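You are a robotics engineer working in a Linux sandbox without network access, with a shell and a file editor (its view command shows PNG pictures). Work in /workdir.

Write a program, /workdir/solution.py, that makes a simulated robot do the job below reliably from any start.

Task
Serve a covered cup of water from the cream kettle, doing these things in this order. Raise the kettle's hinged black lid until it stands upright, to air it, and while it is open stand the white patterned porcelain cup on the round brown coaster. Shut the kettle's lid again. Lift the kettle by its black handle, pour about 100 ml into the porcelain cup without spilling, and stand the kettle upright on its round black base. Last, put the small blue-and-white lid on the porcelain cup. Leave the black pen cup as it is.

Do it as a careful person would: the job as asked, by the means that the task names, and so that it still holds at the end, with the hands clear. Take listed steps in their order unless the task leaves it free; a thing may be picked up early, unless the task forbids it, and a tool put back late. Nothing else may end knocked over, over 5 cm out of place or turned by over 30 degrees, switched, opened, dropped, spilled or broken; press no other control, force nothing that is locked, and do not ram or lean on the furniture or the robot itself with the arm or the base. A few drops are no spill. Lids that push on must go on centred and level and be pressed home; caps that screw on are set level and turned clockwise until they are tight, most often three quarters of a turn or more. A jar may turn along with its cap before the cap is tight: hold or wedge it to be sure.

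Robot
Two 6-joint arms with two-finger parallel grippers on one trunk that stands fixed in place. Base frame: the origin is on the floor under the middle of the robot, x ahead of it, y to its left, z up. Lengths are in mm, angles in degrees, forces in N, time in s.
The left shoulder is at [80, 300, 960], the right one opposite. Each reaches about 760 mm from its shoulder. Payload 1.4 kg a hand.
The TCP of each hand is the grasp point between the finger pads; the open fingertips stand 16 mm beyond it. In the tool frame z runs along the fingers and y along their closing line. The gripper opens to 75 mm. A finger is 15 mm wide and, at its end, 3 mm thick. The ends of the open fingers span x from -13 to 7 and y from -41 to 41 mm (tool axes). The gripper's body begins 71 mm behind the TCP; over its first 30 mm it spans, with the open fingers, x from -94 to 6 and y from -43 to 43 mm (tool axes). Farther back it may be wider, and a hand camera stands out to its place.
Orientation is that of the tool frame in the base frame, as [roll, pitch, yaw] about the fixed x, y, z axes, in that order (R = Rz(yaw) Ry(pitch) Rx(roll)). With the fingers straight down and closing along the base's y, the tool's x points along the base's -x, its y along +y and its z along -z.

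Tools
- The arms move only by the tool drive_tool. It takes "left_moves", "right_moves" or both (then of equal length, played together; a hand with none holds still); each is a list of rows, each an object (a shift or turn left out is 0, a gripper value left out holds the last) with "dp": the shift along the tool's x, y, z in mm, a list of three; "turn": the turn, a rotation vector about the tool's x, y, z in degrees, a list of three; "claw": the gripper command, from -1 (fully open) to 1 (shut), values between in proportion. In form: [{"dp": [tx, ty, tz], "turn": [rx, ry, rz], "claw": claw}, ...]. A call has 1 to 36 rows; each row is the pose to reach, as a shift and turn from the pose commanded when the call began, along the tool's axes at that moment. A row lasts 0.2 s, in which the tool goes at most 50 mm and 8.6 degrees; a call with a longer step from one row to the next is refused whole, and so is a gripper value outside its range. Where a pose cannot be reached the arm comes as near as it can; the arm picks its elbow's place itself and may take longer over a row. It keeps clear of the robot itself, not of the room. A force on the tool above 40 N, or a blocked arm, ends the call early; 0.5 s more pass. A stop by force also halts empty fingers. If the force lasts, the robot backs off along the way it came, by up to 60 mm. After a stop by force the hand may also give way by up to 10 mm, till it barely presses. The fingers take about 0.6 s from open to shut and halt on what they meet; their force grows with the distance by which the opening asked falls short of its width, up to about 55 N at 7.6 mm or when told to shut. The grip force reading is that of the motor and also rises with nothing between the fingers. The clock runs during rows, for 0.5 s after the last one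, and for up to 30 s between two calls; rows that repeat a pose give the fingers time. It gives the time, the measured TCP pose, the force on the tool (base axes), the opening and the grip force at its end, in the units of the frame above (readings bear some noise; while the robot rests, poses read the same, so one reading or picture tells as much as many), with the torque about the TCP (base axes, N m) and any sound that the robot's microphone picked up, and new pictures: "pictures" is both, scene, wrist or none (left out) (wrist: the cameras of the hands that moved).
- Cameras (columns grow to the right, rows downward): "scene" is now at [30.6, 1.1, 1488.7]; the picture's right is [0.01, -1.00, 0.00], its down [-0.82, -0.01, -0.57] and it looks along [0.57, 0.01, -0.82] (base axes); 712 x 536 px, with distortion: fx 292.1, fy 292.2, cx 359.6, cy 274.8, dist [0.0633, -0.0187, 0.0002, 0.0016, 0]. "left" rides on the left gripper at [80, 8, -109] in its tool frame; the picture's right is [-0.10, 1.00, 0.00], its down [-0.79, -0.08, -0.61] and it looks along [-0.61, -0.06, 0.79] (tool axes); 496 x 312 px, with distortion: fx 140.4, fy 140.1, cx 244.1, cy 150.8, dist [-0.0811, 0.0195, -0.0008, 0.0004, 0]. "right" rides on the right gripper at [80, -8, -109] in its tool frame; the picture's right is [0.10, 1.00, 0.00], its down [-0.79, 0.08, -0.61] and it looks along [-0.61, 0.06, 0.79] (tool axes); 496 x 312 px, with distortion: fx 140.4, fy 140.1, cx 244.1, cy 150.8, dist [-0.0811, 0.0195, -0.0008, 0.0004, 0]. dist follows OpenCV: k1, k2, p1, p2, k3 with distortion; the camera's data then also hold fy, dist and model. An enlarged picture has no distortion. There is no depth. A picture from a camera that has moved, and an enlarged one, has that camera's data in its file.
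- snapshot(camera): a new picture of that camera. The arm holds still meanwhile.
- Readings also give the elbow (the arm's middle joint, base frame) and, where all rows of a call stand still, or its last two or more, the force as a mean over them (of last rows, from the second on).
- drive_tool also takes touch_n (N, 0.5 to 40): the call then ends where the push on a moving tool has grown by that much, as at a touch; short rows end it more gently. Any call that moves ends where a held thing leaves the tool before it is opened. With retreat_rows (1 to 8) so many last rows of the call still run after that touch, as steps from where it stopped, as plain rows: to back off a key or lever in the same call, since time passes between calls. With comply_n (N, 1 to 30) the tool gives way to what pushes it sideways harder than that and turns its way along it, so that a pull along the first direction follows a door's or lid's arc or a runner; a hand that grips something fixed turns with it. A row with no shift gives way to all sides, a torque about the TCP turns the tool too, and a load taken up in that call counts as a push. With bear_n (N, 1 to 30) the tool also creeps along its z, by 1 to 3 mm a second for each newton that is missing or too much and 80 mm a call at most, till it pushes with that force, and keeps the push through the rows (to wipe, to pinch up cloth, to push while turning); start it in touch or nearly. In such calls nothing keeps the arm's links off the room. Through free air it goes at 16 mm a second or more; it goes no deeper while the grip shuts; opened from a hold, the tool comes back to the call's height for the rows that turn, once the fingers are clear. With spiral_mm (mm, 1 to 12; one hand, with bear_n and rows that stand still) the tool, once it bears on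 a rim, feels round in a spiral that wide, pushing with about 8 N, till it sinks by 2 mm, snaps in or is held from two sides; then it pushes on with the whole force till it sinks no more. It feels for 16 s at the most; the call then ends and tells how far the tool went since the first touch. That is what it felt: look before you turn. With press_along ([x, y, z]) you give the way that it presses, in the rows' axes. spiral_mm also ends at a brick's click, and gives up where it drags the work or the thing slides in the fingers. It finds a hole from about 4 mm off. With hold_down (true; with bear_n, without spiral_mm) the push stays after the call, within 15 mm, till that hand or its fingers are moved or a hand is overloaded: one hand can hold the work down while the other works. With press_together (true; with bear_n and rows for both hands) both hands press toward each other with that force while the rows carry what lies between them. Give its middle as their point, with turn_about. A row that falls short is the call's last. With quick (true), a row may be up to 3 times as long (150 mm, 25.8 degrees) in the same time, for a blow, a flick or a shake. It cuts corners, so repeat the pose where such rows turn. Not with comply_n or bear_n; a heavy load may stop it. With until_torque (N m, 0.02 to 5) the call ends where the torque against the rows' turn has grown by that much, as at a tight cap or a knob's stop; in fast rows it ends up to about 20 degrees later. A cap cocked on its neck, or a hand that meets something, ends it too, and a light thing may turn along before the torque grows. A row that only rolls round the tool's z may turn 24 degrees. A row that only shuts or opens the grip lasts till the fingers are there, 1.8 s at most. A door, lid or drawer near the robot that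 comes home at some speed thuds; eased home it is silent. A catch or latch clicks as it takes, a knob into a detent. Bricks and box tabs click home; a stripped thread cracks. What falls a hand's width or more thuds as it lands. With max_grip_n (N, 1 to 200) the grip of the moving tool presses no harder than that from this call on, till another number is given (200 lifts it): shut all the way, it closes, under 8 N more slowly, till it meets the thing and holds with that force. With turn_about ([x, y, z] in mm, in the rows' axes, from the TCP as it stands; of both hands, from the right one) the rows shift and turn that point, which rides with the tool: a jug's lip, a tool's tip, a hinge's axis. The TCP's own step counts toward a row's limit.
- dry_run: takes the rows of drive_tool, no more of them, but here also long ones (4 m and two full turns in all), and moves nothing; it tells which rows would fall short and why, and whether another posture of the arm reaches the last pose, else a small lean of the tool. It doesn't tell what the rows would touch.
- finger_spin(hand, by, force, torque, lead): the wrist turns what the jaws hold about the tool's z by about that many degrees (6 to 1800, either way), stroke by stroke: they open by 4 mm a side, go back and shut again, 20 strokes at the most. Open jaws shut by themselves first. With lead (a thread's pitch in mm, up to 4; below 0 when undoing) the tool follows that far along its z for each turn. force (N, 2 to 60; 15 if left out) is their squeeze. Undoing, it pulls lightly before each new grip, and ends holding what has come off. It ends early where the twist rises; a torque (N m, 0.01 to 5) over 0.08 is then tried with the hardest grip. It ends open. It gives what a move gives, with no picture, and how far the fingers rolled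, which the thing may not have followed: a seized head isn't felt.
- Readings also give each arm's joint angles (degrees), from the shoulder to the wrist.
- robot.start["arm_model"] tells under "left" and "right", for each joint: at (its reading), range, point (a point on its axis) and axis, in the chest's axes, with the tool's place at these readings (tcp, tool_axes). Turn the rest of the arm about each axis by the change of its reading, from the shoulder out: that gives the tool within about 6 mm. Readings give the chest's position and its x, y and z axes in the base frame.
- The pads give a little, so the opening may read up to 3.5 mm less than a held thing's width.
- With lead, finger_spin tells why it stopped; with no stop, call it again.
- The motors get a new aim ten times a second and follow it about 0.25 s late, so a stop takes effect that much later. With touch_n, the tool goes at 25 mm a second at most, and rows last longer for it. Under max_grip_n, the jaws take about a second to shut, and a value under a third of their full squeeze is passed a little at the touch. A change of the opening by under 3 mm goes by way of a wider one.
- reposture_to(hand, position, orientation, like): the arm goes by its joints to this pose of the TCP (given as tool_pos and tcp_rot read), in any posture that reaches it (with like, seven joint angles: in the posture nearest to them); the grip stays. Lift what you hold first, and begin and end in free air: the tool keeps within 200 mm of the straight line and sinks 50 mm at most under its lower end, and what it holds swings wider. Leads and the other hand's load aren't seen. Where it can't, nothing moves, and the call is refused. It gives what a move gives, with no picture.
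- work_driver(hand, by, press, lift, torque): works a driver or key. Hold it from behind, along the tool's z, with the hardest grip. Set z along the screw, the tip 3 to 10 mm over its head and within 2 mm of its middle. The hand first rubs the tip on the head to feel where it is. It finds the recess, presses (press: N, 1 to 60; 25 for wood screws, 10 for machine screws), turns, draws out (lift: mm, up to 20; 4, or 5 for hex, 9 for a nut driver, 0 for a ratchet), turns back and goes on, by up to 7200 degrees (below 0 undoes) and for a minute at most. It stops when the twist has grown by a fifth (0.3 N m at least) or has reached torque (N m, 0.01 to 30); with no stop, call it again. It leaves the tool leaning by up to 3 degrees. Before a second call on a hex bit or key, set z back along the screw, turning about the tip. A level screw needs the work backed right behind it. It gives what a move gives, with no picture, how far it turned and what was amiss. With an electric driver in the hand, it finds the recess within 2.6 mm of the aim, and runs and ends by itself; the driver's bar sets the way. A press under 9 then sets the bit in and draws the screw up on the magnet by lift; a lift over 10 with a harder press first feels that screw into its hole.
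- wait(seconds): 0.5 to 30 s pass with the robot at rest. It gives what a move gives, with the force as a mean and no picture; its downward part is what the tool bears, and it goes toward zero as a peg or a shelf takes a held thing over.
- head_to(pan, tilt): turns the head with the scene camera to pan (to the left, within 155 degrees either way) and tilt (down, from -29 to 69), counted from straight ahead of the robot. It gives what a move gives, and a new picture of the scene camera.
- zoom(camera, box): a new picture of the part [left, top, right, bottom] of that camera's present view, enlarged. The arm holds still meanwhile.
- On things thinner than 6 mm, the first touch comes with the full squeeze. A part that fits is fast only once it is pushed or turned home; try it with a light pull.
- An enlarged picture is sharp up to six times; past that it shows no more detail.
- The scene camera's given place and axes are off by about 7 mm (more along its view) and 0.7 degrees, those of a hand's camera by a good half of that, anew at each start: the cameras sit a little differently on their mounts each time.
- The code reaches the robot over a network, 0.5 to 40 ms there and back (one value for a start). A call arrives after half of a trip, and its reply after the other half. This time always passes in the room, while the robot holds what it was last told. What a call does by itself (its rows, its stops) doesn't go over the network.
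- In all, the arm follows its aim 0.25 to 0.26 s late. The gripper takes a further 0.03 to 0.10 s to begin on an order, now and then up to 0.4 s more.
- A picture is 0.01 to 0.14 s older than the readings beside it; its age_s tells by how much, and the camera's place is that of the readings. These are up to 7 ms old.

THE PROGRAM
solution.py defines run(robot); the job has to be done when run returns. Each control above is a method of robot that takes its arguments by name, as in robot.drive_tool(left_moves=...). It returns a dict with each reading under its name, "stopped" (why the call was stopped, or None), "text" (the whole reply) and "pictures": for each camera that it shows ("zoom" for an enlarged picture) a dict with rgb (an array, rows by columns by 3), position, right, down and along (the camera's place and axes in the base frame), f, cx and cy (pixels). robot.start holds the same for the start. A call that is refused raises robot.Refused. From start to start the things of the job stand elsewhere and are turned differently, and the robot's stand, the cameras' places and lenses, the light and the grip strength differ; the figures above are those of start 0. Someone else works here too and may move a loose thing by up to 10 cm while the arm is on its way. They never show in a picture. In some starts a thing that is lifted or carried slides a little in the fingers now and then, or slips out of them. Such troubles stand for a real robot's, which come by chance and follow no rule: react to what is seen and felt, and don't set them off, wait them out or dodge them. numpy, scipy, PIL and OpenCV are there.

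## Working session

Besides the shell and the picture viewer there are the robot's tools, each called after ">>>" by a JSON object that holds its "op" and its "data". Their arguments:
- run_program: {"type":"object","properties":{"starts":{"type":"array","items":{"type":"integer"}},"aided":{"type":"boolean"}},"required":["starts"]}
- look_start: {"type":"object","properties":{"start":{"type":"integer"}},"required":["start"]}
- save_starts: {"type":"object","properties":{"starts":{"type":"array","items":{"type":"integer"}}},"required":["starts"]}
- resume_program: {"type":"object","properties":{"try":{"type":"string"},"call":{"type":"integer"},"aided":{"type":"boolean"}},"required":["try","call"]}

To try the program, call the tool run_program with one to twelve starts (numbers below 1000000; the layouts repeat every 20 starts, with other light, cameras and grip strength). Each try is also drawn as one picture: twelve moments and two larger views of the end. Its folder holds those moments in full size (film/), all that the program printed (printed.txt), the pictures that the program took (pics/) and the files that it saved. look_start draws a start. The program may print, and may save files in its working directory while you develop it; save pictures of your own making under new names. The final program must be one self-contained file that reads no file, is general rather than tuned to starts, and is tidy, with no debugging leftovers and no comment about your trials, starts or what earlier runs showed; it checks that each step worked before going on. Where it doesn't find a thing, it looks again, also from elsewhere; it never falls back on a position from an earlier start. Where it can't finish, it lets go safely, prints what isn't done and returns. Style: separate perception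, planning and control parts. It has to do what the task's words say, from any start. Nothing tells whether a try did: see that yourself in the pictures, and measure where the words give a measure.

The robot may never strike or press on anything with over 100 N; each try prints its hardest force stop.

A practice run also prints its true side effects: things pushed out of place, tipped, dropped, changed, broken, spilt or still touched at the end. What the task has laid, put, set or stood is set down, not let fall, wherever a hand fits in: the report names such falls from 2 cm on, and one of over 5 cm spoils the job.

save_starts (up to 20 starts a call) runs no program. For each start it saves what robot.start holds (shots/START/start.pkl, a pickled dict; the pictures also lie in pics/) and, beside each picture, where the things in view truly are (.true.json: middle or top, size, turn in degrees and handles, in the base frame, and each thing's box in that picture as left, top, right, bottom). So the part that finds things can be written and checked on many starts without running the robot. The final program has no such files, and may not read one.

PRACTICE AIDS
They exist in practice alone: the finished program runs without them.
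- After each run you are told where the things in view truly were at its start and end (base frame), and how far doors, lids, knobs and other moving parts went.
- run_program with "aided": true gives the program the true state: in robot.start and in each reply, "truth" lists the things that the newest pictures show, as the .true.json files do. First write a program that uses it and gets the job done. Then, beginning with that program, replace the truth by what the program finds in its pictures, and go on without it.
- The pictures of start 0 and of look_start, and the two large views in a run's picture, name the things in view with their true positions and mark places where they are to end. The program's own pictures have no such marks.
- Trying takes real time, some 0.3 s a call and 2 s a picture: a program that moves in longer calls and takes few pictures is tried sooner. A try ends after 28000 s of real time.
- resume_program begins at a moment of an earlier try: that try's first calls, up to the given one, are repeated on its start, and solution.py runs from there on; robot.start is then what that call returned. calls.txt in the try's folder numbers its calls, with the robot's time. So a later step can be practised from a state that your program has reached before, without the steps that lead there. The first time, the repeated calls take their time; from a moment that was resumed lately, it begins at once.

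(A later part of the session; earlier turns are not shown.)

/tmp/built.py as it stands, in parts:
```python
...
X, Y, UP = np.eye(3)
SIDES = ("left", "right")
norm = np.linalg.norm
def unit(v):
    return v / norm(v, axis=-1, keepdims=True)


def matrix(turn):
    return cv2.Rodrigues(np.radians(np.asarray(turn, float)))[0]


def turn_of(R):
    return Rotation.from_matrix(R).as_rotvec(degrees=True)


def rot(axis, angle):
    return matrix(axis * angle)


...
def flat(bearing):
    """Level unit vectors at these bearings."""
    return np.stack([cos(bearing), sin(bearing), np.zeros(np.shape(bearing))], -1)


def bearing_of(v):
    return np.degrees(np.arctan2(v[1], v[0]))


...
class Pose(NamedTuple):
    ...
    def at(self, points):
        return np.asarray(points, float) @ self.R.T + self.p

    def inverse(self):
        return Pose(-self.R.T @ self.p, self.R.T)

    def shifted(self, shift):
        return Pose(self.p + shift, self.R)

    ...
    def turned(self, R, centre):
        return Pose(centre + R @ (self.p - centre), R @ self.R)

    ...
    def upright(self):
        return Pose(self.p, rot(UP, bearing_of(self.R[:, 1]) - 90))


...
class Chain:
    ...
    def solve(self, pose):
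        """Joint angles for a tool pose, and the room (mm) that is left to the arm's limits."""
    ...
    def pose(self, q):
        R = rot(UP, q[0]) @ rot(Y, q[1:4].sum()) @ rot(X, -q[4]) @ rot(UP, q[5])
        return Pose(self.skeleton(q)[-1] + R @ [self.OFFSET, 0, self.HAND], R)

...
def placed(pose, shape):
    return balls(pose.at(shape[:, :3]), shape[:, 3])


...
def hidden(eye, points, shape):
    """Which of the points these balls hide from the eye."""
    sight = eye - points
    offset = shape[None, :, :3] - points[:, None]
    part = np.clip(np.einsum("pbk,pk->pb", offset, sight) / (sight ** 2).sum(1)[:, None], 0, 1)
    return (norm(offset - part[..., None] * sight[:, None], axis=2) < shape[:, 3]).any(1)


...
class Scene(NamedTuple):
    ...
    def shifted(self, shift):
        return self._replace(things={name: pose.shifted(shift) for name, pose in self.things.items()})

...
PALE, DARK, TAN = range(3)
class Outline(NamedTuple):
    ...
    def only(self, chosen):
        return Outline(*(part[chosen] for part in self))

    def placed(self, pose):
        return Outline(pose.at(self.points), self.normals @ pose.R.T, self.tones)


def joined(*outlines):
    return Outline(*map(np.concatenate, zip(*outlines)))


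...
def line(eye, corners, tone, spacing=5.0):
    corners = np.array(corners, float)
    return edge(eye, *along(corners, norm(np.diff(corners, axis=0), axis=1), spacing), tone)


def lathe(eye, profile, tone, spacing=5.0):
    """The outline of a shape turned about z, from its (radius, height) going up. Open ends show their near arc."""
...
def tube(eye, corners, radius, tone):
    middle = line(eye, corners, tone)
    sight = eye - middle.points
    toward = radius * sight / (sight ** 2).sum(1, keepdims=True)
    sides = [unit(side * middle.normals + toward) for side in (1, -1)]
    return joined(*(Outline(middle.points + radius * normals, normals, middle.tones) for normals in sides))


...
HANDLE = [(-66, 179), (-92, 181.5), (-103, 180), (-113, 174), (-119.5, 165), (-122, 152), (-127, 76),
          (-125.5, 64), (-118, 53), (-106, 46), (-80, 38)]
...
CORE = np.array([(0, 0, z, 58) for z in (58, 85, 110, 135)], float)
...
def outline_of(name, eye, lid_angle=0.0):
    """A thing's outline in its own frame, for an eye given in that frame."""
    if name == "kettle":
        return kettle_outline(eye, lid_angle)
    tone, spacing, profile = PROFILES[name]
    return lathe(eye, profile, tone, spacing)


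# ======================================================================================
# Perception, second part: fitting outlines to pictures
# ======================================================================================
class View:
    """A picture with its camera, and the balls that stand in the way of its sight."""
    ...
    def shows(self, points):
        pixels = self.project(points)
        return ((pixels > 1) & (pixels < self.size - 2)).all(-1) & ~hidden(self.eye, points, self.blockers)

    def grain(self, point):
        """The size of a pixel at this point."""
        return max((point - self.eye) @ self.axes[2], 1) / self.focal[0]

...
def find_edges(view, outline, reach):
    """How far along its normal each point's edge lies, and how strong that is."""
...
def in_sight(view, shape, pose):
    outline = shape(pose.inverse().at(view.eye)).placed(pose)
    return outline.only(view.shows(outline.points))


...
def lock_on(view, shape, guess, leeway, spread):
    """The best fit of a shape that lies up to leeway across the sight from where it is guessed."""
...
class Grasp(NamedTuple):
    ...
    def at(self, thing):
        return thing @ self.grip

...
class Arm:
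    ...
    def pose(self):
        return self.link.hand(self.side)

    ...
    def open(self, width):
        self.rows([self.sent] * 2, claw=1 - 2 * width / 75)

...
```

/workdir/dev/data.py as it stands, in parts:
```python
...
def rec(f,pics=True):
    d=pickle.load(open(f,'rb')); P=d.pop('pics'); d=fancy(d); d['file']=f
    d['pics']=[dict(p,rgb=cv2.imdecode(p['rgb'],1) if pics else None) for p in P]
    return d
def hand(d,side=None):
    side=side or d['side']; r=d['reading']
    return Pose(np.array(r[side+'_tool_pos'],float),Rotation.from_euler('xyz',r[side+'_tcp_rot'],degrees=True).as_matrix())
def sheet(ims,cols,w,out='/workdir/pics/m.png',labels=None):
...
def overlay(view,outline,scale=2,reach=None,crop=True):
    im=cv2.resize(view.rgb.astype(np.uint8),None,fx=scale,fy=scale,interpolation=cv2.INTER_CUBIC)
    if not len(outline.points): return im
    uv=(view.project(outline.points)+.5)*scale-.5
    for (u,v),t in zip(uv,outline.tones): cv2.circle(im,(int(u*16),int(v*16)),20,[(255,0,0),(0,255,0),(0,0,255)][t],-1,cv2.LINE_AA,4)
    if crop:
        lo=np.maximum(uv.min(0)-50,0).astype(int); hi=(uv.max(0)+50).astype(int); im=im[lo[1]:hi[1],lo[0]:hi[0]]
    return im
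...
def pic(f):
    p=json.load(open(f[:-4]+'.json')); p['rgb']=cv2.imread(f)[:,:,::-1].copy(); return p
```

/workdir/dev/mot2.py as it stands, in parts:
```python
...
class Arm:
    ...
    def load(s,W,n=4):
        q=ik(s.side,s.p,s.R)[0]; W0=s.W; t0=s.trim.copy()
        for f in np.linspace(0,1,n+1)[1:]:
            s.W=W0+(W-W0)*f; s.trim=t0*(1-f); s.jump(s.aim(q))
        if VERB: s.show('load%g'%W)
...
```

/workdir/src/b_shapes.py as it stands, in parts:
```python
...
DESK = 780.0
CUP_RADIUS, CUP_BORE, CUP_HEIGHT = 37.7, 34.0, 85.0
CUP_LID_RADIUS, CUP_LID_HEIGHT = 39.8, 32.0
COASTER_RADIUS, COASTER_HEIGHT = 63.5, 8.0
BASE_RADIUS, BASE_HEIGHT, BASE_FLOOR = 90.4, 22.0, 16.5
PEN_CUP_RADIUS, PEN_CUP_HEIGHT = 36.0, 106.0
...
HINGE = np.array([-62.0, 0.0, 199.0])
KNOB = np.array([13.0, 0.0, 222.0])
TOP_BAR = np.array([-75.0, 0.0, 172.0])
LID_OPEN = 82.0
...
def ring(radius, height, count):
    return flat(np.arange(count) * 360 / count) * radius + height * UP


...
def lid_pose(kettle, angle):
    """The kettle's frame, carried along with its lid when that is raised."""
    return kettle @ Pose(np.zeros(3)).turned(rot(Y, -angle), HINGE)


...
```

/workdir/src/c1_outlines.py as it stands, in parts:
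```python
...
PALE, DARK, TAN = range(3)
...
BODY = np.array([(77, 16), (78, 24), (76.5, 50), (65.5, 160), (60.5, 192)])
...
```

View /workdir/pics/m.png

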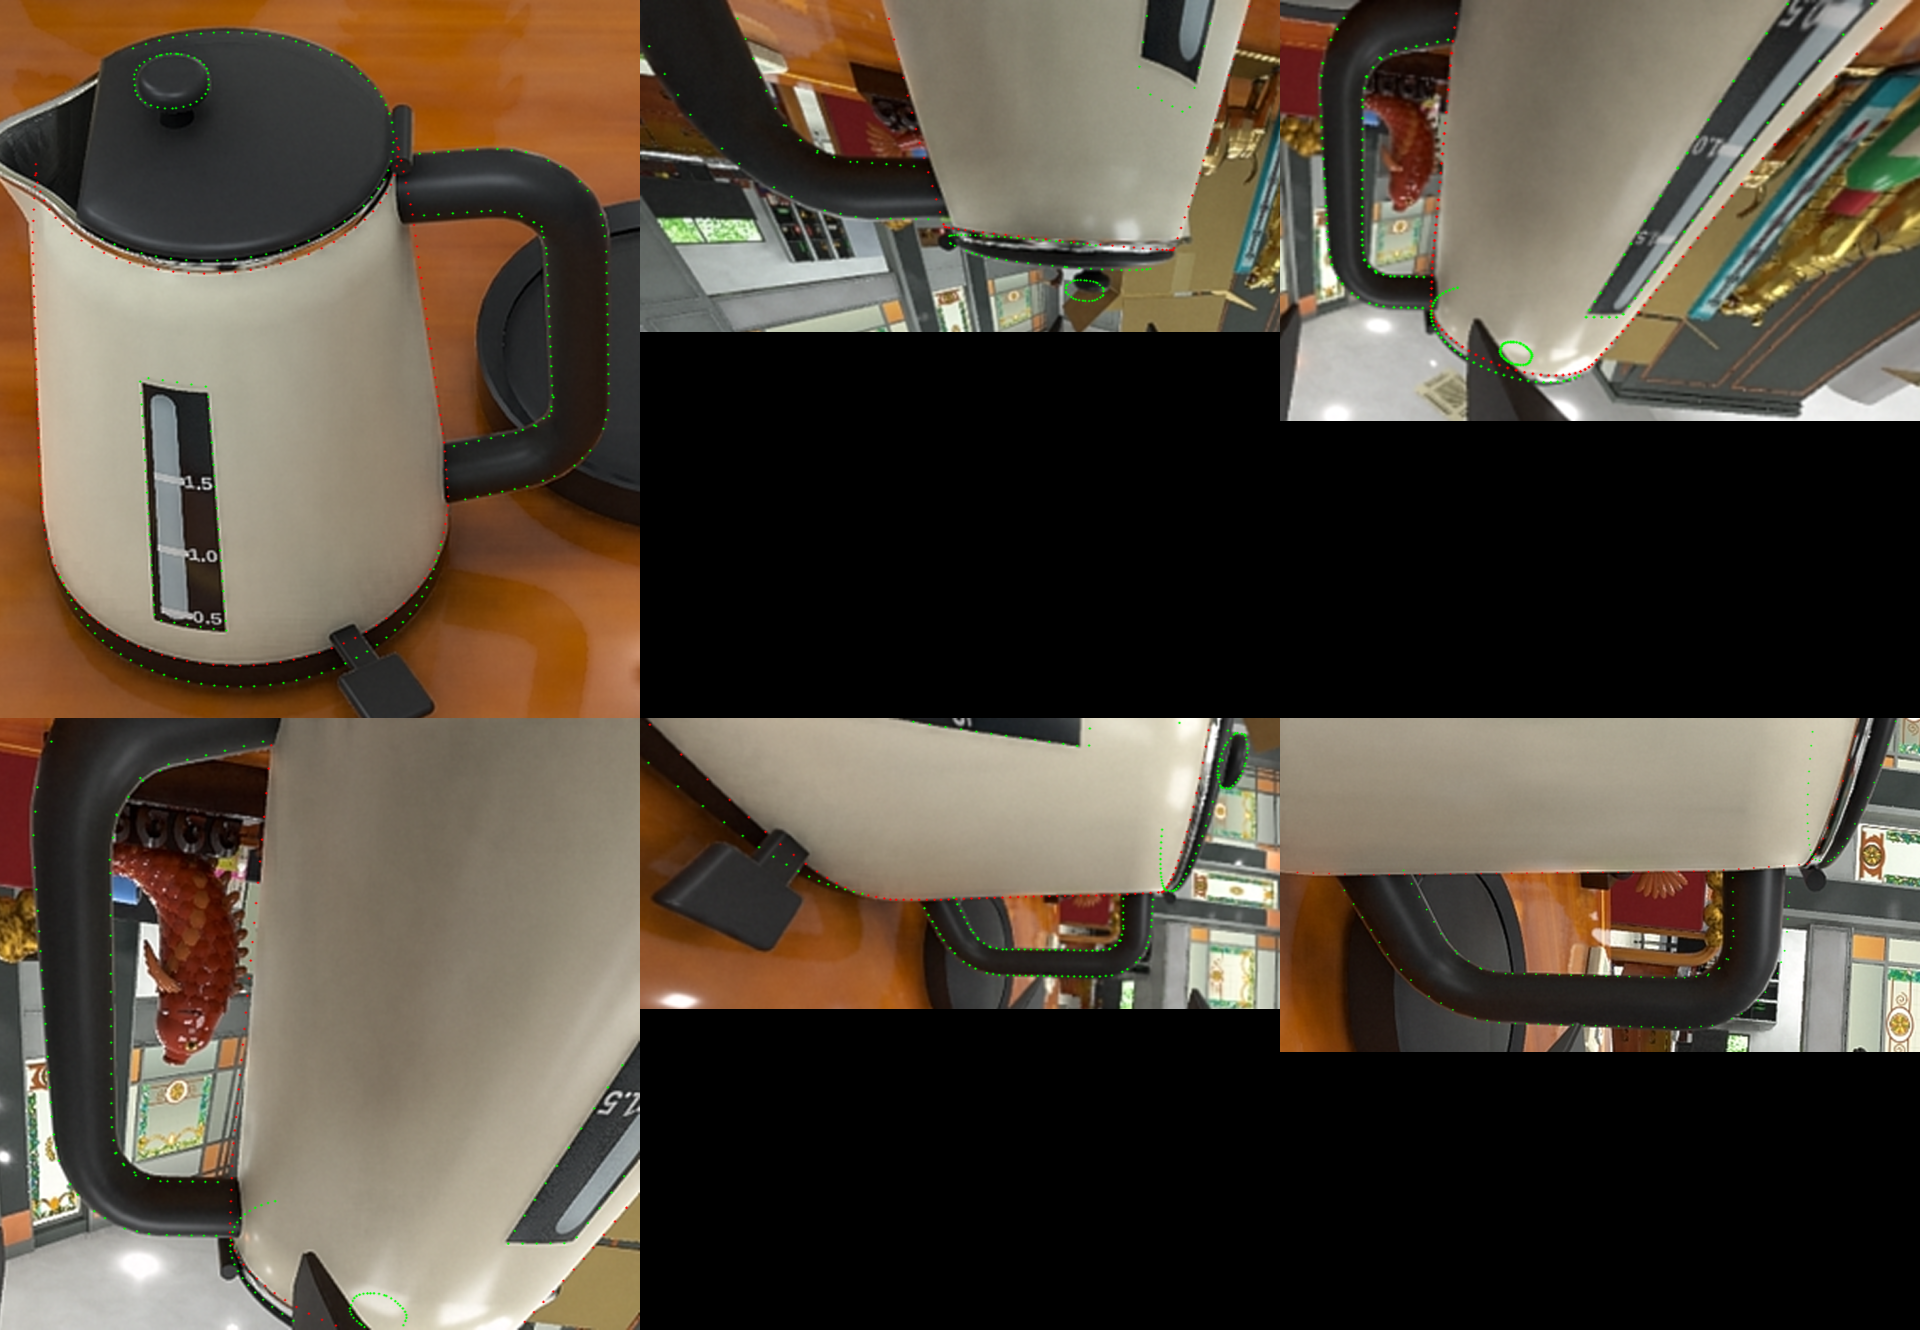

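```bash
cd /workdir && cat > /tmp/t.py <<'E'
exec(open('/workdir/dev/data.py').read())
sh=lambda e:outline_of('kettle',e); out=[]; seen=set()
K0=Pose(np.array([710,70,780.]),rot(UP,90))
for f in sorted(glob.glob('/workdir/runs/0[012]*_start[02]/pics/*.png')):
    p=pic(f); v=View(p)
    if v.grain(K0.at([0,0,100]))>1.6: continue
    key=(tuple(np.round(v.eye/15)),round(p['f'],-1))
    if key in seen: continue
    seen.add(key)
    F=lock_on(v,sh,K0,24,(20,20,20,4,4,4))
    if F.score>.4 and F.count>120:
        print(f[14:],round(F.score,2),F.count,F.pose.inverse().at(v.eye),round(v.grain(K0.at([0,0,100])),2)); out.append((p,F.pose.p,F.pose.R))
for f,k in (('d003_survey',2),('d004_close',1),('d006_close',1)):
    d=rec('/workdir/runs/027_start1/%s.pkl'%f); F=lock_on(View(d['pics'][k]),sh,d['truth']['kettle'],30,(20,20,20,4,4,4)); out.append((d['pics'][k],F.pose.p,F.pose.R))
pickle.dump(out,open('/tmp/kviews.pkl','wb'))
E
python3 /tmp/t.py
```

```text
002_start0/pics/003_zoom.png 0.67 443 [-86.3 669.7 702.5] 0.68
002_start0/pics/004_zoom.png 0.65 260 [-82.5 660.9 716.5] 0.41
002_start0/pics/008_zoom.png 0.66 222 [-78.8 668.5 698.9] 0.46
003_start0/pics/005_zoom.png 0.67 443 [-90.  667.6 707.8] 1.02
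003_start0/pics/009_zoom.png 0.65 216 [-82.4 678.4 702.5] 0.57
006_start0/pics/008_zoom.png 0.54 179 [-88.7 166.8 166.8] 0.53
006_start0/pics/035_zoom.png 0.64 125 [-24.4 147.9 175.4] 0.29
007_start0/pics/007_zoom.png 0.57 166 [-91.3 167.6 179.9] 0.49
007_start0/pics/061_zoom.png 0.73 137 [-83.7 684.9 693.6] 0.52
009_start0/pics/024_zoom.png 0.53 371 [-191.9  181.5  151.9] 1.05
009_start0/pics/039_zoom.png 0.54 162 [-165.9  118.2  104.2] 0.78
009_start0/pics/042_zoom.png 0.61 442 [-111.7  704.5  664.5] 0.8
009_start0/pics/044_zoom.png 0.6 442 [-135.6  695.8  672. ] 0.8
018_start0/pics/005_right.png 0.55 304 [-101.   200.2   77.7] 1.29
018_start0/pics/006_zoom.png 0.54 207 [-104.   200.9   80.8] 0.63
018_start0/pics/016_right.png 0.67 264 [-14.8 203.3 159.7] 1.04
018_start0/pics/017_zoom.png 0.7 165 [-14.5 193.8 165.5] 0.43
018_start0/pics/019_right.png 0.61 210 [-13.7 148.1 165.2] 0.76
018_start0/pics/020_zoom.png 0.68 157 [-14.1 147.7 164.7] 0.36
020_start0/pics/057_right.png 0.47 209 [-15.5 118.1 171.5] 0.71
```

```bash
cd /workdir && cat > dev/dims.py <<'E'
from scipy.optimize import least_squares
from scipy.spatial import cKDTree
def calibrate(views,make,x0,sx,anchor=None,rounds=(6,4,3,2),spread=(20,20,20,4,4,4)):
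    """views: [View,Pose]; make(x)->shape(eye)"""
    x=np.array(x0,float); n=len(x); poses=[p for _,p in views]
    for reach in rounds:
        meas=[]
        for (v,_),P in zip(views,poses):
            o=in_sight(v,make(x),P); s,w=find_edges(v,o,reach); k=w>.3
            meas.append((unit(o.points+s[:,None]*o.normals-v.eye)[k],o.normals[k],o.tones[k]))
        def pose(i,e): return poses[i].turned(matrix(e[3:]),poses[i].at([0,0,100])).shifted(e[:3])
        def res(i,x,e):
            v=views[i][0]; P=pose(i,e); o=make(x)(P.inverse().at(v.eye)).placed(P); rays,nm,tn=meas[i]
            D=norm(P.at([0,0,100])-v.eye); dirs=unit(o.points-v.eye)
            j=cKDTree(np.c_[dirs*D,o.normals*4,o.tones*50]).query(np.c_[rays*D,nm*4,tn*50])[1]
            r=((v.eye+rays*norm(o.points[j]-v.eye,axis=1)[:,None]-o.points[j])*o.normals[j]).sum(1)
            return r
        E=np.zeros((len(views),6))
        for it in range(3):
            H=np.zeros((n+E.size,)*2); g=np.zeros(n+E.size); allr=[]
            H[:n,:n]+=np.diag(1/np.square(sx)); g[:n]+=(np.array(x0)-x)/np.square(sx)
            for i in range(len(views)):
                r=res(i,x,E[i]); allr.append(r)
                J=np.array([(res(i,x+.3*d,E[i])-res(i,x-.3*d,E[i]))/.6 for d in np.eye(n)]+[(res(i,x,E[i]+.2*d)-res(i,x,E[i]-.2*d))/.4 for d in np.eye(6)]).T
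                w=(abs(J[:,:n]).max(1)<3)/(1+(r/max(.6,reach/3))**2)**2; idx=np.r_[:n,n+6*i:n+6*i+6]
                H[np.ix_(idx,idx)]+=J.T*w@J; g[idx]-=J.T@(w*r)
                P=pose(i,E[i]); T=views[i][1]; sp=np.array(anchor[i] if anchor and i in anchor else spread,float)
                back=np.r_[T.at([0,0,100])-P.at([0,0,100]),turn_of(T.R@P.R.T)]
                H[idx[n:],idx[n:]]+=1/sp**2; g[idx[n:]]+=back/sp**2
            d=np.linalg.solve(H,g); x+=d[:n]; E+=d[n:].reshape(-1,6)
        poses=[pose(i,E[i]) for i in range(len(views))]
        print(reach,'median',np.round([np.median(abs(r)) for r in allr],2).tolist())
    return x,poses
E
cat > /tmp/t.py <<'E'
exec(open('/workdir/dev/data.py').read()); exec(open('/workdir/dev/dims.py').read())
V=pickle.load(open('/tmp/kviews.pkl','rb')); views=[(View(p),Pose(a,R)) for p,a,R in V]
views=[views[i] for i in (0,1,5,6,7,9,10,11,13,14,15,16,17,18,19,21,22)]
d=rec('/workdir/runs/027_start1/d003_survey.pkl')
views.append((View(d['pics'][2],shift=-np.array([1.0,7.4,13.2])),d['truth']['kettle'].upright()))
H0=np.array(HANDLE,float); Tn=unit(np.gradient(H0,axis=0)); Hn=np.c_[Tn[:,1],-Tn[:,0]]
names='r16 z16 r24 r50 r100 r160 rtop ztop rfoot a1 a2 z1 z2 tube lidr lidz lidtop knobz knobr knobh knobu'.split()
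x0=[77,16,78,76.5,71.5,65.5,60.5,192,74,68.5,88.5,36,146,10.4,59,199,204,222,12,5,13]+[0]*len(H0); sx=[3]*17+[.3,2,2,.3]+[3]*len(H0)
def make(x):
    p=dict(zip(names,x)); B=np.array([(p['r16'],p['z16']),(p['r24'],24),(p['r50'],50),(p['r100'],100),(p['r160'],160),(p['rtop'],p['ztop'])])
    G=[(p['a1'],p['z1']),(p['a2'],p['z1']),(p['a2'],p['z2']),(p['a1'],p['z2']),(p['a1'],p['z1'])]; Hd=H0+Hn*x[len(names):,None]
    kn=np.array([p['knobu'],0,p['knobz']]); r,h=p['knobr'],p['knobh']
    def sh(eye):
        foot=lathe(eye,[(0,0),(p['rfoot'],0),tuple(B[0])],DARK)
        ga=line(eye,[np.interp(z,B[:,1],B[:,0])*flat(a)+z*UP for a,z in G],DARK)
        plate=lathe(eye,[(0,196),(p['lidr'],196),(p['lidr'],p['lidz']),(p['lidr']-7,p['lidtop']-2),(0,p['lidtop'])],DARK)
        head=lathe(eye-kn,[(0,-h),(r-4,-h),(r,-h+3),(r,h-3),(r-4,h),(0,h)],DARK,2.5).placed(Pose(kn))
        parts=joined(tube(eye,[(a,0,b) for a,b in Hd],p['tube'],DARK),plate.only(plate.points[:,0]<36),head)
        return joined(lathe(eye,B,PALE),foot.only(foot.points[:,2]<15),ga,parts.only(~hidden(eye,parts.points,CORE)))
    return sh
x,poses=calibrate(views,make,x0,sx,{len(views)-1:(.3,.3,.3,.1,.1,.1)})
print({n:round(float(v),1) for n,v in zip(names,x)}); print(np.round(H0+Hn*x[len(names):,None],1).tolist())
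print(poses[-1].p-views[-1][1].p,turn_of(poses[-1].R@views[-1][1].R.T))
sheet([overlay(views[i][0],in_sight(views[i][0],make(x),poses[i]),2) for i in (-1,2,5,9,13,-2)],3,560)
E
time python3 /tmp/t.py
```

```text
6 median [0.3, 0.31, 0.6, 0.41, 0.74, 0.47, 0.3, 0.3, 0.44, 0.43, 0.39, 0.28, 0.47, 0.27, 0.58, 0.59, 0.47, 0.37]
4 median [0.25, 0.23, 0.48, 0.34, 0.57, 0.4, 0.27, 0.21, 0.3, 0.3, 0.3, 0.2, 0.4, 0.25, 0.36, 0.37, 0.28, 0.29]
3 median [0.2, 0.21, 0.3, 0.31, 0.43, 0.34, 0.25, 0.19, 0.27, 0.27, 0.31, 0.19, 0.35, 0.25, 0.26, 0.37, 0.22, 0.26]
2 median [0.17, 0.17, 0.26, 0.3, 0.46, 0.34, 0.21, 0.16, 0.24, 0.22, 0.28, 0.18, 0.31, 0.22, 0.26, 0.36, 0.21, 0.26]
{'r16': 78.4, 'z16': 16.5, 'r24': 78.4, 'r50': 76.0, 'r100': 70.5, 'r160': 64.1, 'rtop': 59.2, 'ztop': 192.5, 'rfoot': 76.2, 'a1': 68.0, 'a2': 88.0, 'z1': 33.7, 'z2': 144.7, 'tube': 11.0, 'lidr': 58.4, 'lidz': 200.9, 'lidtop': 205.5, 'knobz': 221.8, 'knobr': 11.3, 'knobh': 5.2, 'knobu': 12.6}
[[-66.2, 177.2], [-92.0, 179.7], [-102.4, 178.4], [-112.3, 173.2], [-119.4, 165.0], [-122.2, 152.0], [-127.1, 76.0], [-126.0, 63.8], [-119.2, 51.7], [-106.8, 44.0], [-80.3, 37.0]]
[ 0.5 -0.2  0.6] [0.2 0.1 0. ]
real	0m25.854s
user	0m28.849s
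sys	0m0.169s
```

View /workdir/pics/m.png

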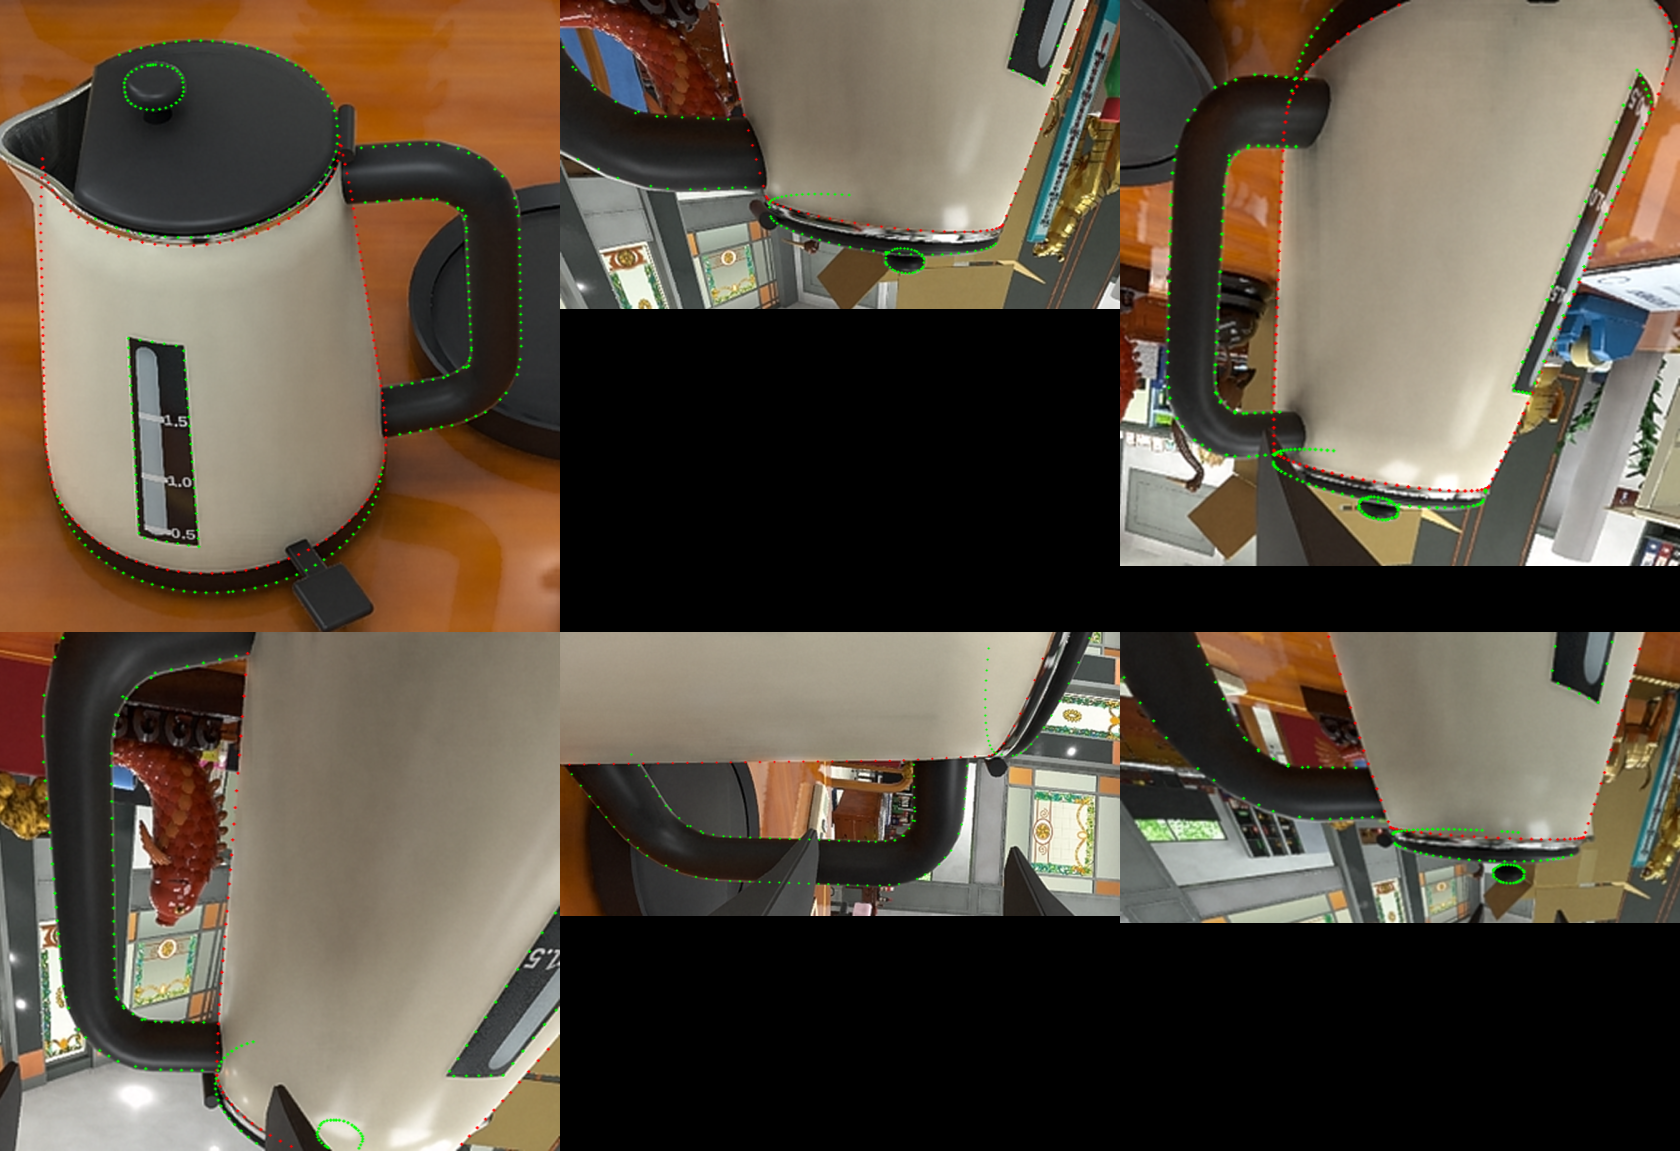

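```bash
cd /workdir && python3 - <<'E'
s=open('src/c1_outlines.py').read()
a=s.index('BODY =')
s=s[:a]+'''BODY = np.array([(78.4, 16.3), (78.4, 24), (76, 50), (70.5, 100), (64.1, 160), (59.2, 192.5)])
HANDLE = [(-66, 177.2), (-92, 179.7), (-102.4, 178.4), (-112.3, 173.2), (-119.4, 165), (-122.2, 152), (-127.1, 76),
          (-126, 63.8), (-119.2, 51.7), (-106.8, 44), (-80.3, 37)]
GAUGE = [(68, 33.7), (88, 33.7), (88, 144.7), (68, 144.7), (68, 33.7)]  # bearing and height on the body
PROFILES = {
    "cup": (PALE, 4, [(0, 0), (24, 0), (33, 12), (CUP_RADIUS, 30), (CUP_RADIUS, CUP_HEIGHT), (0, CUP_HEIGHT)]),
    "cup lid": (PALE, 3, [(0, 0), (39.5, 0), (39.5, 4), (25, 14), (6, 20), (0, 20)]),
    "coaster": (TAN, 5, [(COASTER_RADIUS - 0.1, COASTER_HEIGHT - 0.1), (COASTER_RADIUS, COASTER_HEIGHT),
                         (0, COASTER_HEIGHT)]),
    "base": (DARK, 6, [(0, 0), (88, 0), (BASE_RADIUS, BASE_HEIGHT), (0, BASE_HEIGHT)]),
    "pen cup": (DARK, 6, [(0, 6), (PEN_CUP_RADIUS, 6), (PEN_CUP_RADIUS, PEN_CUP_HEIGHT), (0, PEN_CUP_HEIGHT)]),
}


def body_radius(height):
    return np.interp(height, BODY[:, 1], BODY[:, 0])


def unhidden(eye, outline):
    """Without the points that the kettle's body hides."""
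    ray = outline.points + np.array([3, 8, 16, 28, 45, 70, 100])[:, None, None] * unit(eye - outline.points)
    inside = (norm(ray[..., :2], axis=2) < body_radius(ray[..., 2]) - 1.5) & (abs(ray[..., 2] - 100) < 99)
    return outline.only(~inside.any(0))


def lid_outline(eye, angle):
    """The kettle's lid and its knob, in the kettle's frame."""
    frame = lid_pose(Pose(np.zeros(3)), angle)
    local = frame.inverse().at(eye)
    plate = lathe(local, [(0, 196), (58.4, 196), (58.4, 201), (51.4, 203.5), (0, 205.5)], DARK)
    head = lathe(local - KNOB, [(0, -5.2), (7.3, -5.2), (11.3, -2.2), (11.3, 2.2), (7.3, 5.2), (0, 5.2)], DARK, 2.5)
    return unhidden(eye, joined(plate.only(plate.points[:, 0] < 36), head.placed(Pose(KNOB))).placed(frame))


def kettle_outline(eye, lid_angle):
    body, foot = lathe(eye, BODY, PALE), lathe(eye, [(0, 0), (76.2, 0), BODY[0]], DARK)
    spout = (body.points[:, 0] > 42) & (body.points[:, 2] > 160)
    gauge = line(eye, [body_radius(z) * flat(bearing) + z * UP for bearing, z in GAUGE], DARK)
    handle = tube(eye, [(x, 0, z) for x, z in HANDLE], 11, DARK)
    return joined(body.only(~spout), foot.only(foot.points[:, 2] < 15), unhidden(eye, joined(gauge, handle)),
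                  lid_outline(eye, lid_angle))


def mouth_outline(eye):
    """The cup's rim, which is lit more brightly than the walls beside it."""
    inner = line(eye, ring(CUP_BORE, CUP_HEIGHT, 40)[np.arange(40, -1, -1) % 40], PALE, 4)
    outer = line(eye, CUP_RADIUS * flat(bearing_of(eye) + np.arange(-60, 61, 10)) + CUP_HEIGHT * UP, PALE, 4)
    rim = joined(inner, outer)
    return rim.only(unit(eye - rim.points)[:, 2] > 0.2)


def outline_of(name, eye, lid_angle=0.0):
    """A thing's outline in its own frame, for an eye given in that frame."""
    if name == "kettle":
        return kettle_outline(eye, lid_angle)
    tone, spacing, profile = PROFILES[name]
    outline = lathe(eye, profile, tone, spacing)
    return joined(outline, mouth_outline(eye)) if name == "cup" else outline


'''
open('src/c1_outlines.py','w').write(s)
s=open('src/b_shapes.py').read()
s=s.replace("KNOB = np.array([13.0, 0.0, 222.0])","KNOB = np.array([12.6, 0.0, 221.8])").replace("TOP_BAR = np.array([-75.0, 0.0, 172.0])","TOP_BAR = np.array([-75.0, 0.0, 178.0])")
open('src/b_shapes.py','w').write(s)
E
cat > /tmp/t.py <<'E'
exec(open('/workdir/dev/data.py').read())
for name,places in (('cup',[(737,-275,780),(527,-82,788)]),('cup lid',[(564,-292,780)])):
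  out=[]; seen=set(); sh=lambda e:outline_of(name,e)
  for f in sorted(glob.glob('/workdir/runs/0[012]*_start0/pics/*.png')):
    p=pic(f); v=View(p)
    for pl in places:
        K0=Pose(np.array(pl,float))
        if v.grain(K0.p)>1.3 or not v.shows(K0.at([[0,0,20]]))[0]: continue
        key=(tuple(np.round(v.eye/15)),round(p['f'],-2),pl)
        if key in seen: continue
        seen.add(key)
        F=lock_on(v,sh,K0,24,(20,20,20,3,3,.01))
        if F.score>.5 and F.count>50:
            print(name,len(out),f[14:],round(F.score,2),F.count,F.pose.inverse().at(v.eye),round(v.grain(K0.p),2)); out.append((p,F.pose.p,F.pose.R))
  pickle.dump(out,open('/tmp/%s.pkl'%name,'wb'))
E
python3 /tmp/t.py
```

```text
cup 0 002_start0/pics/005_zoom.png 0.74 172 [-688.9  266.6  710.2] 0.47
cup 1 002_start0/pics/008_zoom.png 0.7 79 [-696.9  270.2  710.7] 0.52
cup 2 007_start0/pics/035_zoom.png 0.57 151 [-150.8   34.5  119.4] 0.74
cup 3 007_start0/pics/043_zoom.png 0.55 66 [-136.9   32.    71.1] 0.38
cup 4 007_start0/pics/054_zoom.png 0.55 83 [-130.7   30.4   88.5] 0.38
cup 5 007_start0/pics/059_zoom.png 0.68 86 [-140.4  -19.1   85.1] 0.62
cup 6 008_start0/pics/030_zoom.png 0.59 114 [-153.8   33.1  110.8] 0.76
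cup 7 008_start0/pics/038_zoom.png 0.68 77 [-137.    33.7   72.7] 0.37
cup 8 008_start0/pics/049_zoom.png 0.56 66 [-130.7   28.6   81. ] 0.37
cup 9 009_start0/pics/042_zoom.png 0.87 146 [-479.6   72.9  708.1] 0.76
cup 10 009_start0/pics/044_zoom.png 0.87 146 [-478.7   73.2  709.3] 0.76
cup 11 018_start0/pics/022_zoom.png 0.83 70 [-696.3  269.5  712.4] 0.78
cup 12 024_start0/pics/091_zoom.png 0.86 168 [-481.3   71.3  700.3] 0.37
cup 13 025_start0/pics/105_right.png 0.67 66 [ -78.  -236.3   97.2] 1.16
cup 14 025_start0/pics/129_zoom.png 0.55 156 [-106.7  -17.6  221.5] 0.61
cup 15 025_start0/pics/131_zoom.png 0.61 168 [-493.4   71.9  699.3] 0.44
cup 16 025_start0/pics/144_zoom.png 0.54 168 [-124.4  -25.9  222.8] 0.69
cup lid 0 002_start0/pics/007_zoom.png 0.97 86 [-508.3  277.7  716.9] 0.41
cup lid 1 003_start0/pics/005_zoom.png 0.69 86 [-528.5  281.7  707.9] 1.03
cup lid 2 003_start0/pics/009_zoom.png 0.98 74 [-534.5  289.1  706.5] 0.58
cup lid 3 025_start0/pics/097_zoom.png 0.96 86 [-130.4  -23.   157.9] 0.47
cup lid 4 025_start0/pics/105_right.png 0.84 94 [-115.   -22.8  103.7] 1.1
cup lid 5 025_start0/pics/106_zoom.png 0.78 96 [-110.4  -21.5  106.9] 0.44
```

```bash
cd /workdir && cat > /tmp/t.py <<'E'
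exec(open('/workdir/dev/data.py').read()); exec(open('/workdir/dev/dims.py').read())
d=rec('/workdir/runs/027_start1/d003_survey.pkl'); ims=[]
V=pickle.load(open('/tmp/cup.pkl','rb')); views=[(View(p),Pose(a,R)) for p,a,R in V]
views=[views[i] for i in (0,2,3,5,6,7,9,12,13,14)]+[(View(d['pics'][3],shift=-np.array([1.0,7.4,13.6])),d['truth']['cup'])]
Z=[0,6,14,24,36,60,85]
def make(x):
    def sh(eye):
        global CUP_BORE,CUP_RADIUS
        CUP_BORE,CUP_RADIUS=x[7],x[6]
        return joined(lathe(eye,[(0,0)]+list(zip(x,Z))+[(0,85)],PALE,4),mouth_outline(eye))
    return sh
x,poses=calibrate(views,make,[24,29,33,36,37.5,37.6,37.6,34],[4,4,4,4,3,3,.1,2],None,spread=(20,20,20,3,3,.01))
print(x,poses[-1].p-views[-1][1].p,turn_of(poses[-1].R@views[-1][1].R.T))
ims+=[overlay(views[i][0],in_sight(views[i][0],make(x),poses[i]),2) for i in (-1,1,3,7,9)]
V=pickle.load(open('/tmp/cup lid.pkl','rb')); views=[(View(p),Pose(a,R)) for p,a,R in V]
views=[views[i] for i in (0,2,3,4,5)]+[(View(d['pics'][4],shift=-np.array([1.0,7.4,13.6])),d['truth']['cup lid'])]
def make(x):
    return lambda eye: joined(lathe(eye,[(0,0),(x[0],0),(39.5,x[1]),(25,x[2]),(6,x[3]),(0,x[3])],PALE,3),lathe(eye,[(x[4],20),(x[5],32),(0,32)],PALE,2))
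x,poses=calibrate(views,make,[39.5,4,14,20,5,8.3],[1,2,4,3,2,1],None,spread=(20,20,20,3,3,.01))
print(x,poses[-1].p-views[-1][1].p,turn_of(poses[-1].R@views[-1][1].R.T))
ims+=[overlay(views[i][0],in_sight(views[i][0],make(x),poses[i]),2) for i in (-1,2,4)]
sheet(ims,4,420)
E
python3 /tmp/t.py
```

```text
6 median [0.1, 0.51, 0.31, 0.94, 0.33, 0.24, 0.1, 0.11, 0.49, 0.19, 0.11]
4 median [0.07, 0.35, 0.16, 0.77, 0.2, 0.19, 0.07, 0.06, 0.6, 0.08, 0.06]
3 median [0.06, 0.3, 0.19, 0.26, 0.17, 0.15, 0.07, 0.06, 0.48, 0.06, 0.06]
2 median [0.06, 0.24, 0.16, 0.23, 0.2, 0.13, 0.07, 0.06, 0.36, 0.06, 0.05]
[27.4 30.2 34.1 36.9 36.9 37.4 37.6 33.5] [-4.5  1.8  2.3] [ 0.1  0.1 -0. ]
6 median [0.14, 0.15, 0.25, 0.4, 0.35, 0.21]
4 median [0.13, 0.13, 0.24, 0.29, 0.31, 0.19]
3 median [0.11, 0.14, 0.22, 0.27, 0.23, 0.16]
2 median [0.13, 0.13, 0.13, 0.2, 0.15, 0.14]
[39.2  3.8 15.2 20.1  6.2  7.7] [-1.1  1.1  1.8] [-0.3 -0.6 -0. ]
```

View /workdir/pics/m.png

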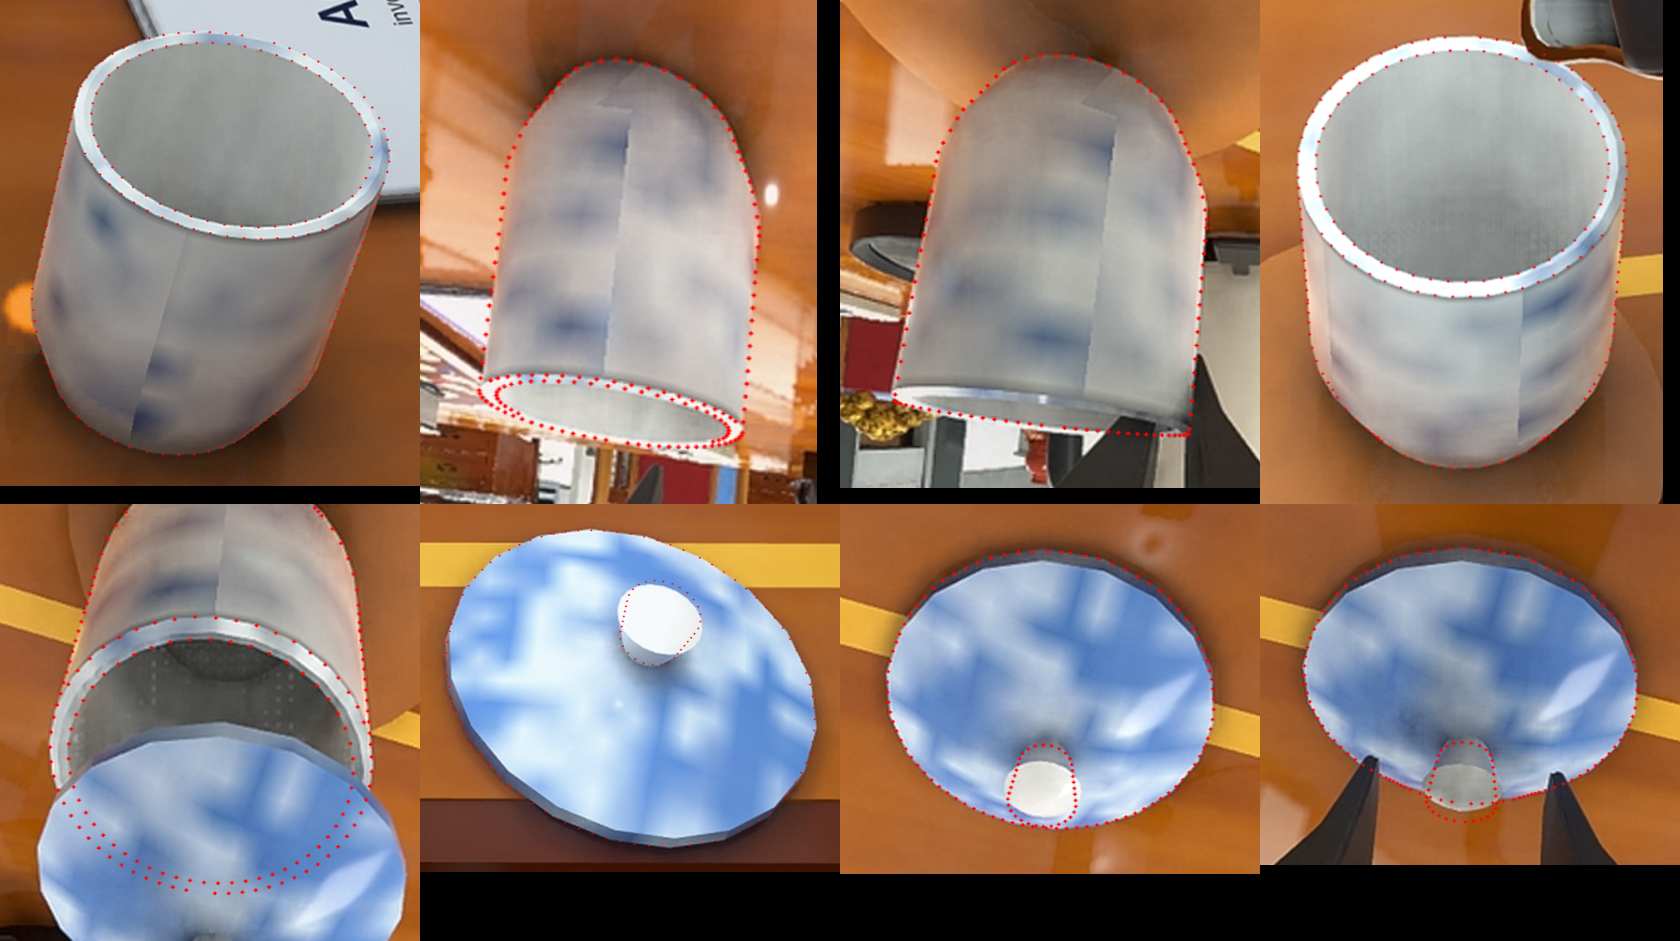

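```bash
cd /workdir && python3 - <<'E'
s=open('src/c1_outlines.py').read()
s=s.replace('''[(0, 0), (24, 0), (33, 12), (CUP_RADIUS, 30), (CUP_RADIUS, CUP_HEIGHT), (0, CUP_HEIGHT)]''','''[(0, 0), (27.3, 0), (34.2, 14), (37, 24), (CUP_RADIUS, CUP_HEIGHT), (0, CUP_HEIGHT)]''')
s=s.replace('''[(0, 0), (39.5, 0), (39.5, 4), (25, 14), (6, 20), (0, 20)]''','''[(0, 1.5), (39.3, 1.5), (39.5, 5.4), (25, 16.8), (6, 22), (0, 22)]''')
open('src/c1_outlines.py','w').write(s)
s=open('src/b_shapes.py').read()
s=s.replace("37.7, 34.0, 85.0","37.75, 33.6, 85.0")
open('src/b_shapes.py','w').write(s)
E
cat > /tmp/t.py <<'E'
exec(open('/workdir/dev/data.py').read()); exec(open('/workdir/dev/dims.py').read())
views=[]
for s in range(20):
    st=pickle.load(open('/workdir/shots/%d/start.pkl'%s,'rb'))
    for side in SIDES: views.append((View(st['pictures'][side]),hand({'reading':st},side)))
for f in ('d001','d002'):
    d=rec('/workdir/runs/027_start1/%s_calibrate.pkl'%f); views.append((View(d['pics'][1]),hand(d)))
def make(x,w=75):
    t16,t0,t20,t40,h16,h10,h40,tip,yin=x
    def sh(eye):
        out=[]
        for s in (1,-1):
            c=[(6,t40,-40),(6,t20,-20),(6,t0,0),(6,t16,tip),(6,yin,tip),(h16,yin,tip),(h10,yin,-10),(h40,yin,-40)]
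            c=[(a,s*(w/2+b),z) for a,b,z in c]
            out.append(line(eye,c[::-s],DARK,2.5))
        return joined(*out)
    return sh
x0=[3,5,10,17,-6,-31,-63,16,0]
SP=(4,4,4,.3,.3,.3)
V2=[]
for v,P in views:
    F=lock_on(v,make(x0),P,9,SP); V2.append(F)
print(np.round([F.score for F in V2],1))
import types
def calib2():
    src=open('/workdir/dev/dims.py').read().replace("poses=[p for _,p in views]","poses=[F.pose for F in V2]").replace('[0,0,100]','[0,0,0]')
    exec(src,globals()); return calibrate(views,make,x0,[1,3,3,3,4,6,8,2,1],None,(4,3,2,2),SP)
x,poses=calib2(); print(x)
E=np.array([T.inverse().at(P.p) for (_,T),P in zip(views,poses)]); print('mean',E[0:40:2].mean(0),E[1:40:2].mean(0),'sd',E.std(0),E[-2:])
sheet([overlay(views[i][0],in_sight(views[i][0],make(x),poses[i]),k) for i,k in ((-1,2),(-2,2),(0,6),(7,6))],2,700)
E
python3 /tmp/t.py | cut -c1-260
```

```text
[0.  0.1 0.  0.  0.  0.  0.  0.1 0.  0.1 0.  0.1 0.  0.1 0.  0.1 0.  0.1 0.  0.  0.  0.  0.1 0.1 0.  0.  0.  0.  0.  0.  0.  0.  0.  0.  0.  0.  0.  0.  0.1 0.  0.2 0.1]
4 median [2.16, 0.86, 0.66, 0.83, 1.42, 2.65, 2.5, 0.56, 0.88, 1.74, 2.37, 0.35, 1.96, 1.2, 2.18, 0.54, 1.82, 0.61, 1.33, 1.43, 0.92, 4.21, 1.48, 1.55, 0.86, 0.4, 2.07, 0.91, 0.95, 0.74, 2.4, 1.69, 2.2, 1.18, 1.07, 0.64, 2.44, 2.75, 0.99, 3.34, 0.63, 1.7]
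3 median [2.03, 1.51, 1.57, 0.96, 1.31, 2.68, 1.6, 0.56, 1.38, 1.69, 2.13, 0.32, 0.58, 1.22, 1.8, 0.86, 1.58, 0.14, 2.27, 1.57, 1.19, 0.37, 1.42, 1.87, 0.89, 0.71, 1.78, 1.55, 1.95, 1.77, 1.94, 0.35, 1.39, 1.79, 0.73, 0.85, 1.7, 1.54, 1.23, 2.11, 0.64, 1.26]
2 median [2.1, 0.74, 1.18, 1.94, 1.53, 0.78, 1.73, 0.69, 0.81, 0.76, 0.31, 0.32, 0.25, 1.18, 1.26, 0.42, 0.99, 0.09, 0.83, 0.72, 0.77, 0.3, 1.06, 0.98, 0.89, 0.42, 1.56, 0.69, 0.66, 0.74, 2.49, 0.76, 0.86, 1.18, 0.62, 0.58, 0.61, 0.28, 0.46, 1.77, 0.61, 0.55]
2 median [0.56, 0.86, 1.33, 1.29, 1.44, 1.32, 1.18, 0.59, 0.31, 0.71, 0.73, 0.31, 1.09, 0.95, 1.11, 0.45, 0.84, 0.16, 1.56, 0.69, 0.68, 0.27, 0.71, 1.12, 1.21, 0.26, 1.28, 1.31, 1.7, 0.81, 3.24, 1.15, 0.87, 0.88, 0.53, 0.64, 0.81, 0.19, 0.48, 1.13, 0.68, 0.43]
[  2.7   5.5  12.2  19.4  -5.4 -33.4 -59.8  15.3   0.1]
mean [0.5 0.2 0.1] [0.  0.3 0. ] sd [1.4 1.5 0.8] [[-0.2  1.5  0. ]
 [-0.5  0.4 -2.6]]
```

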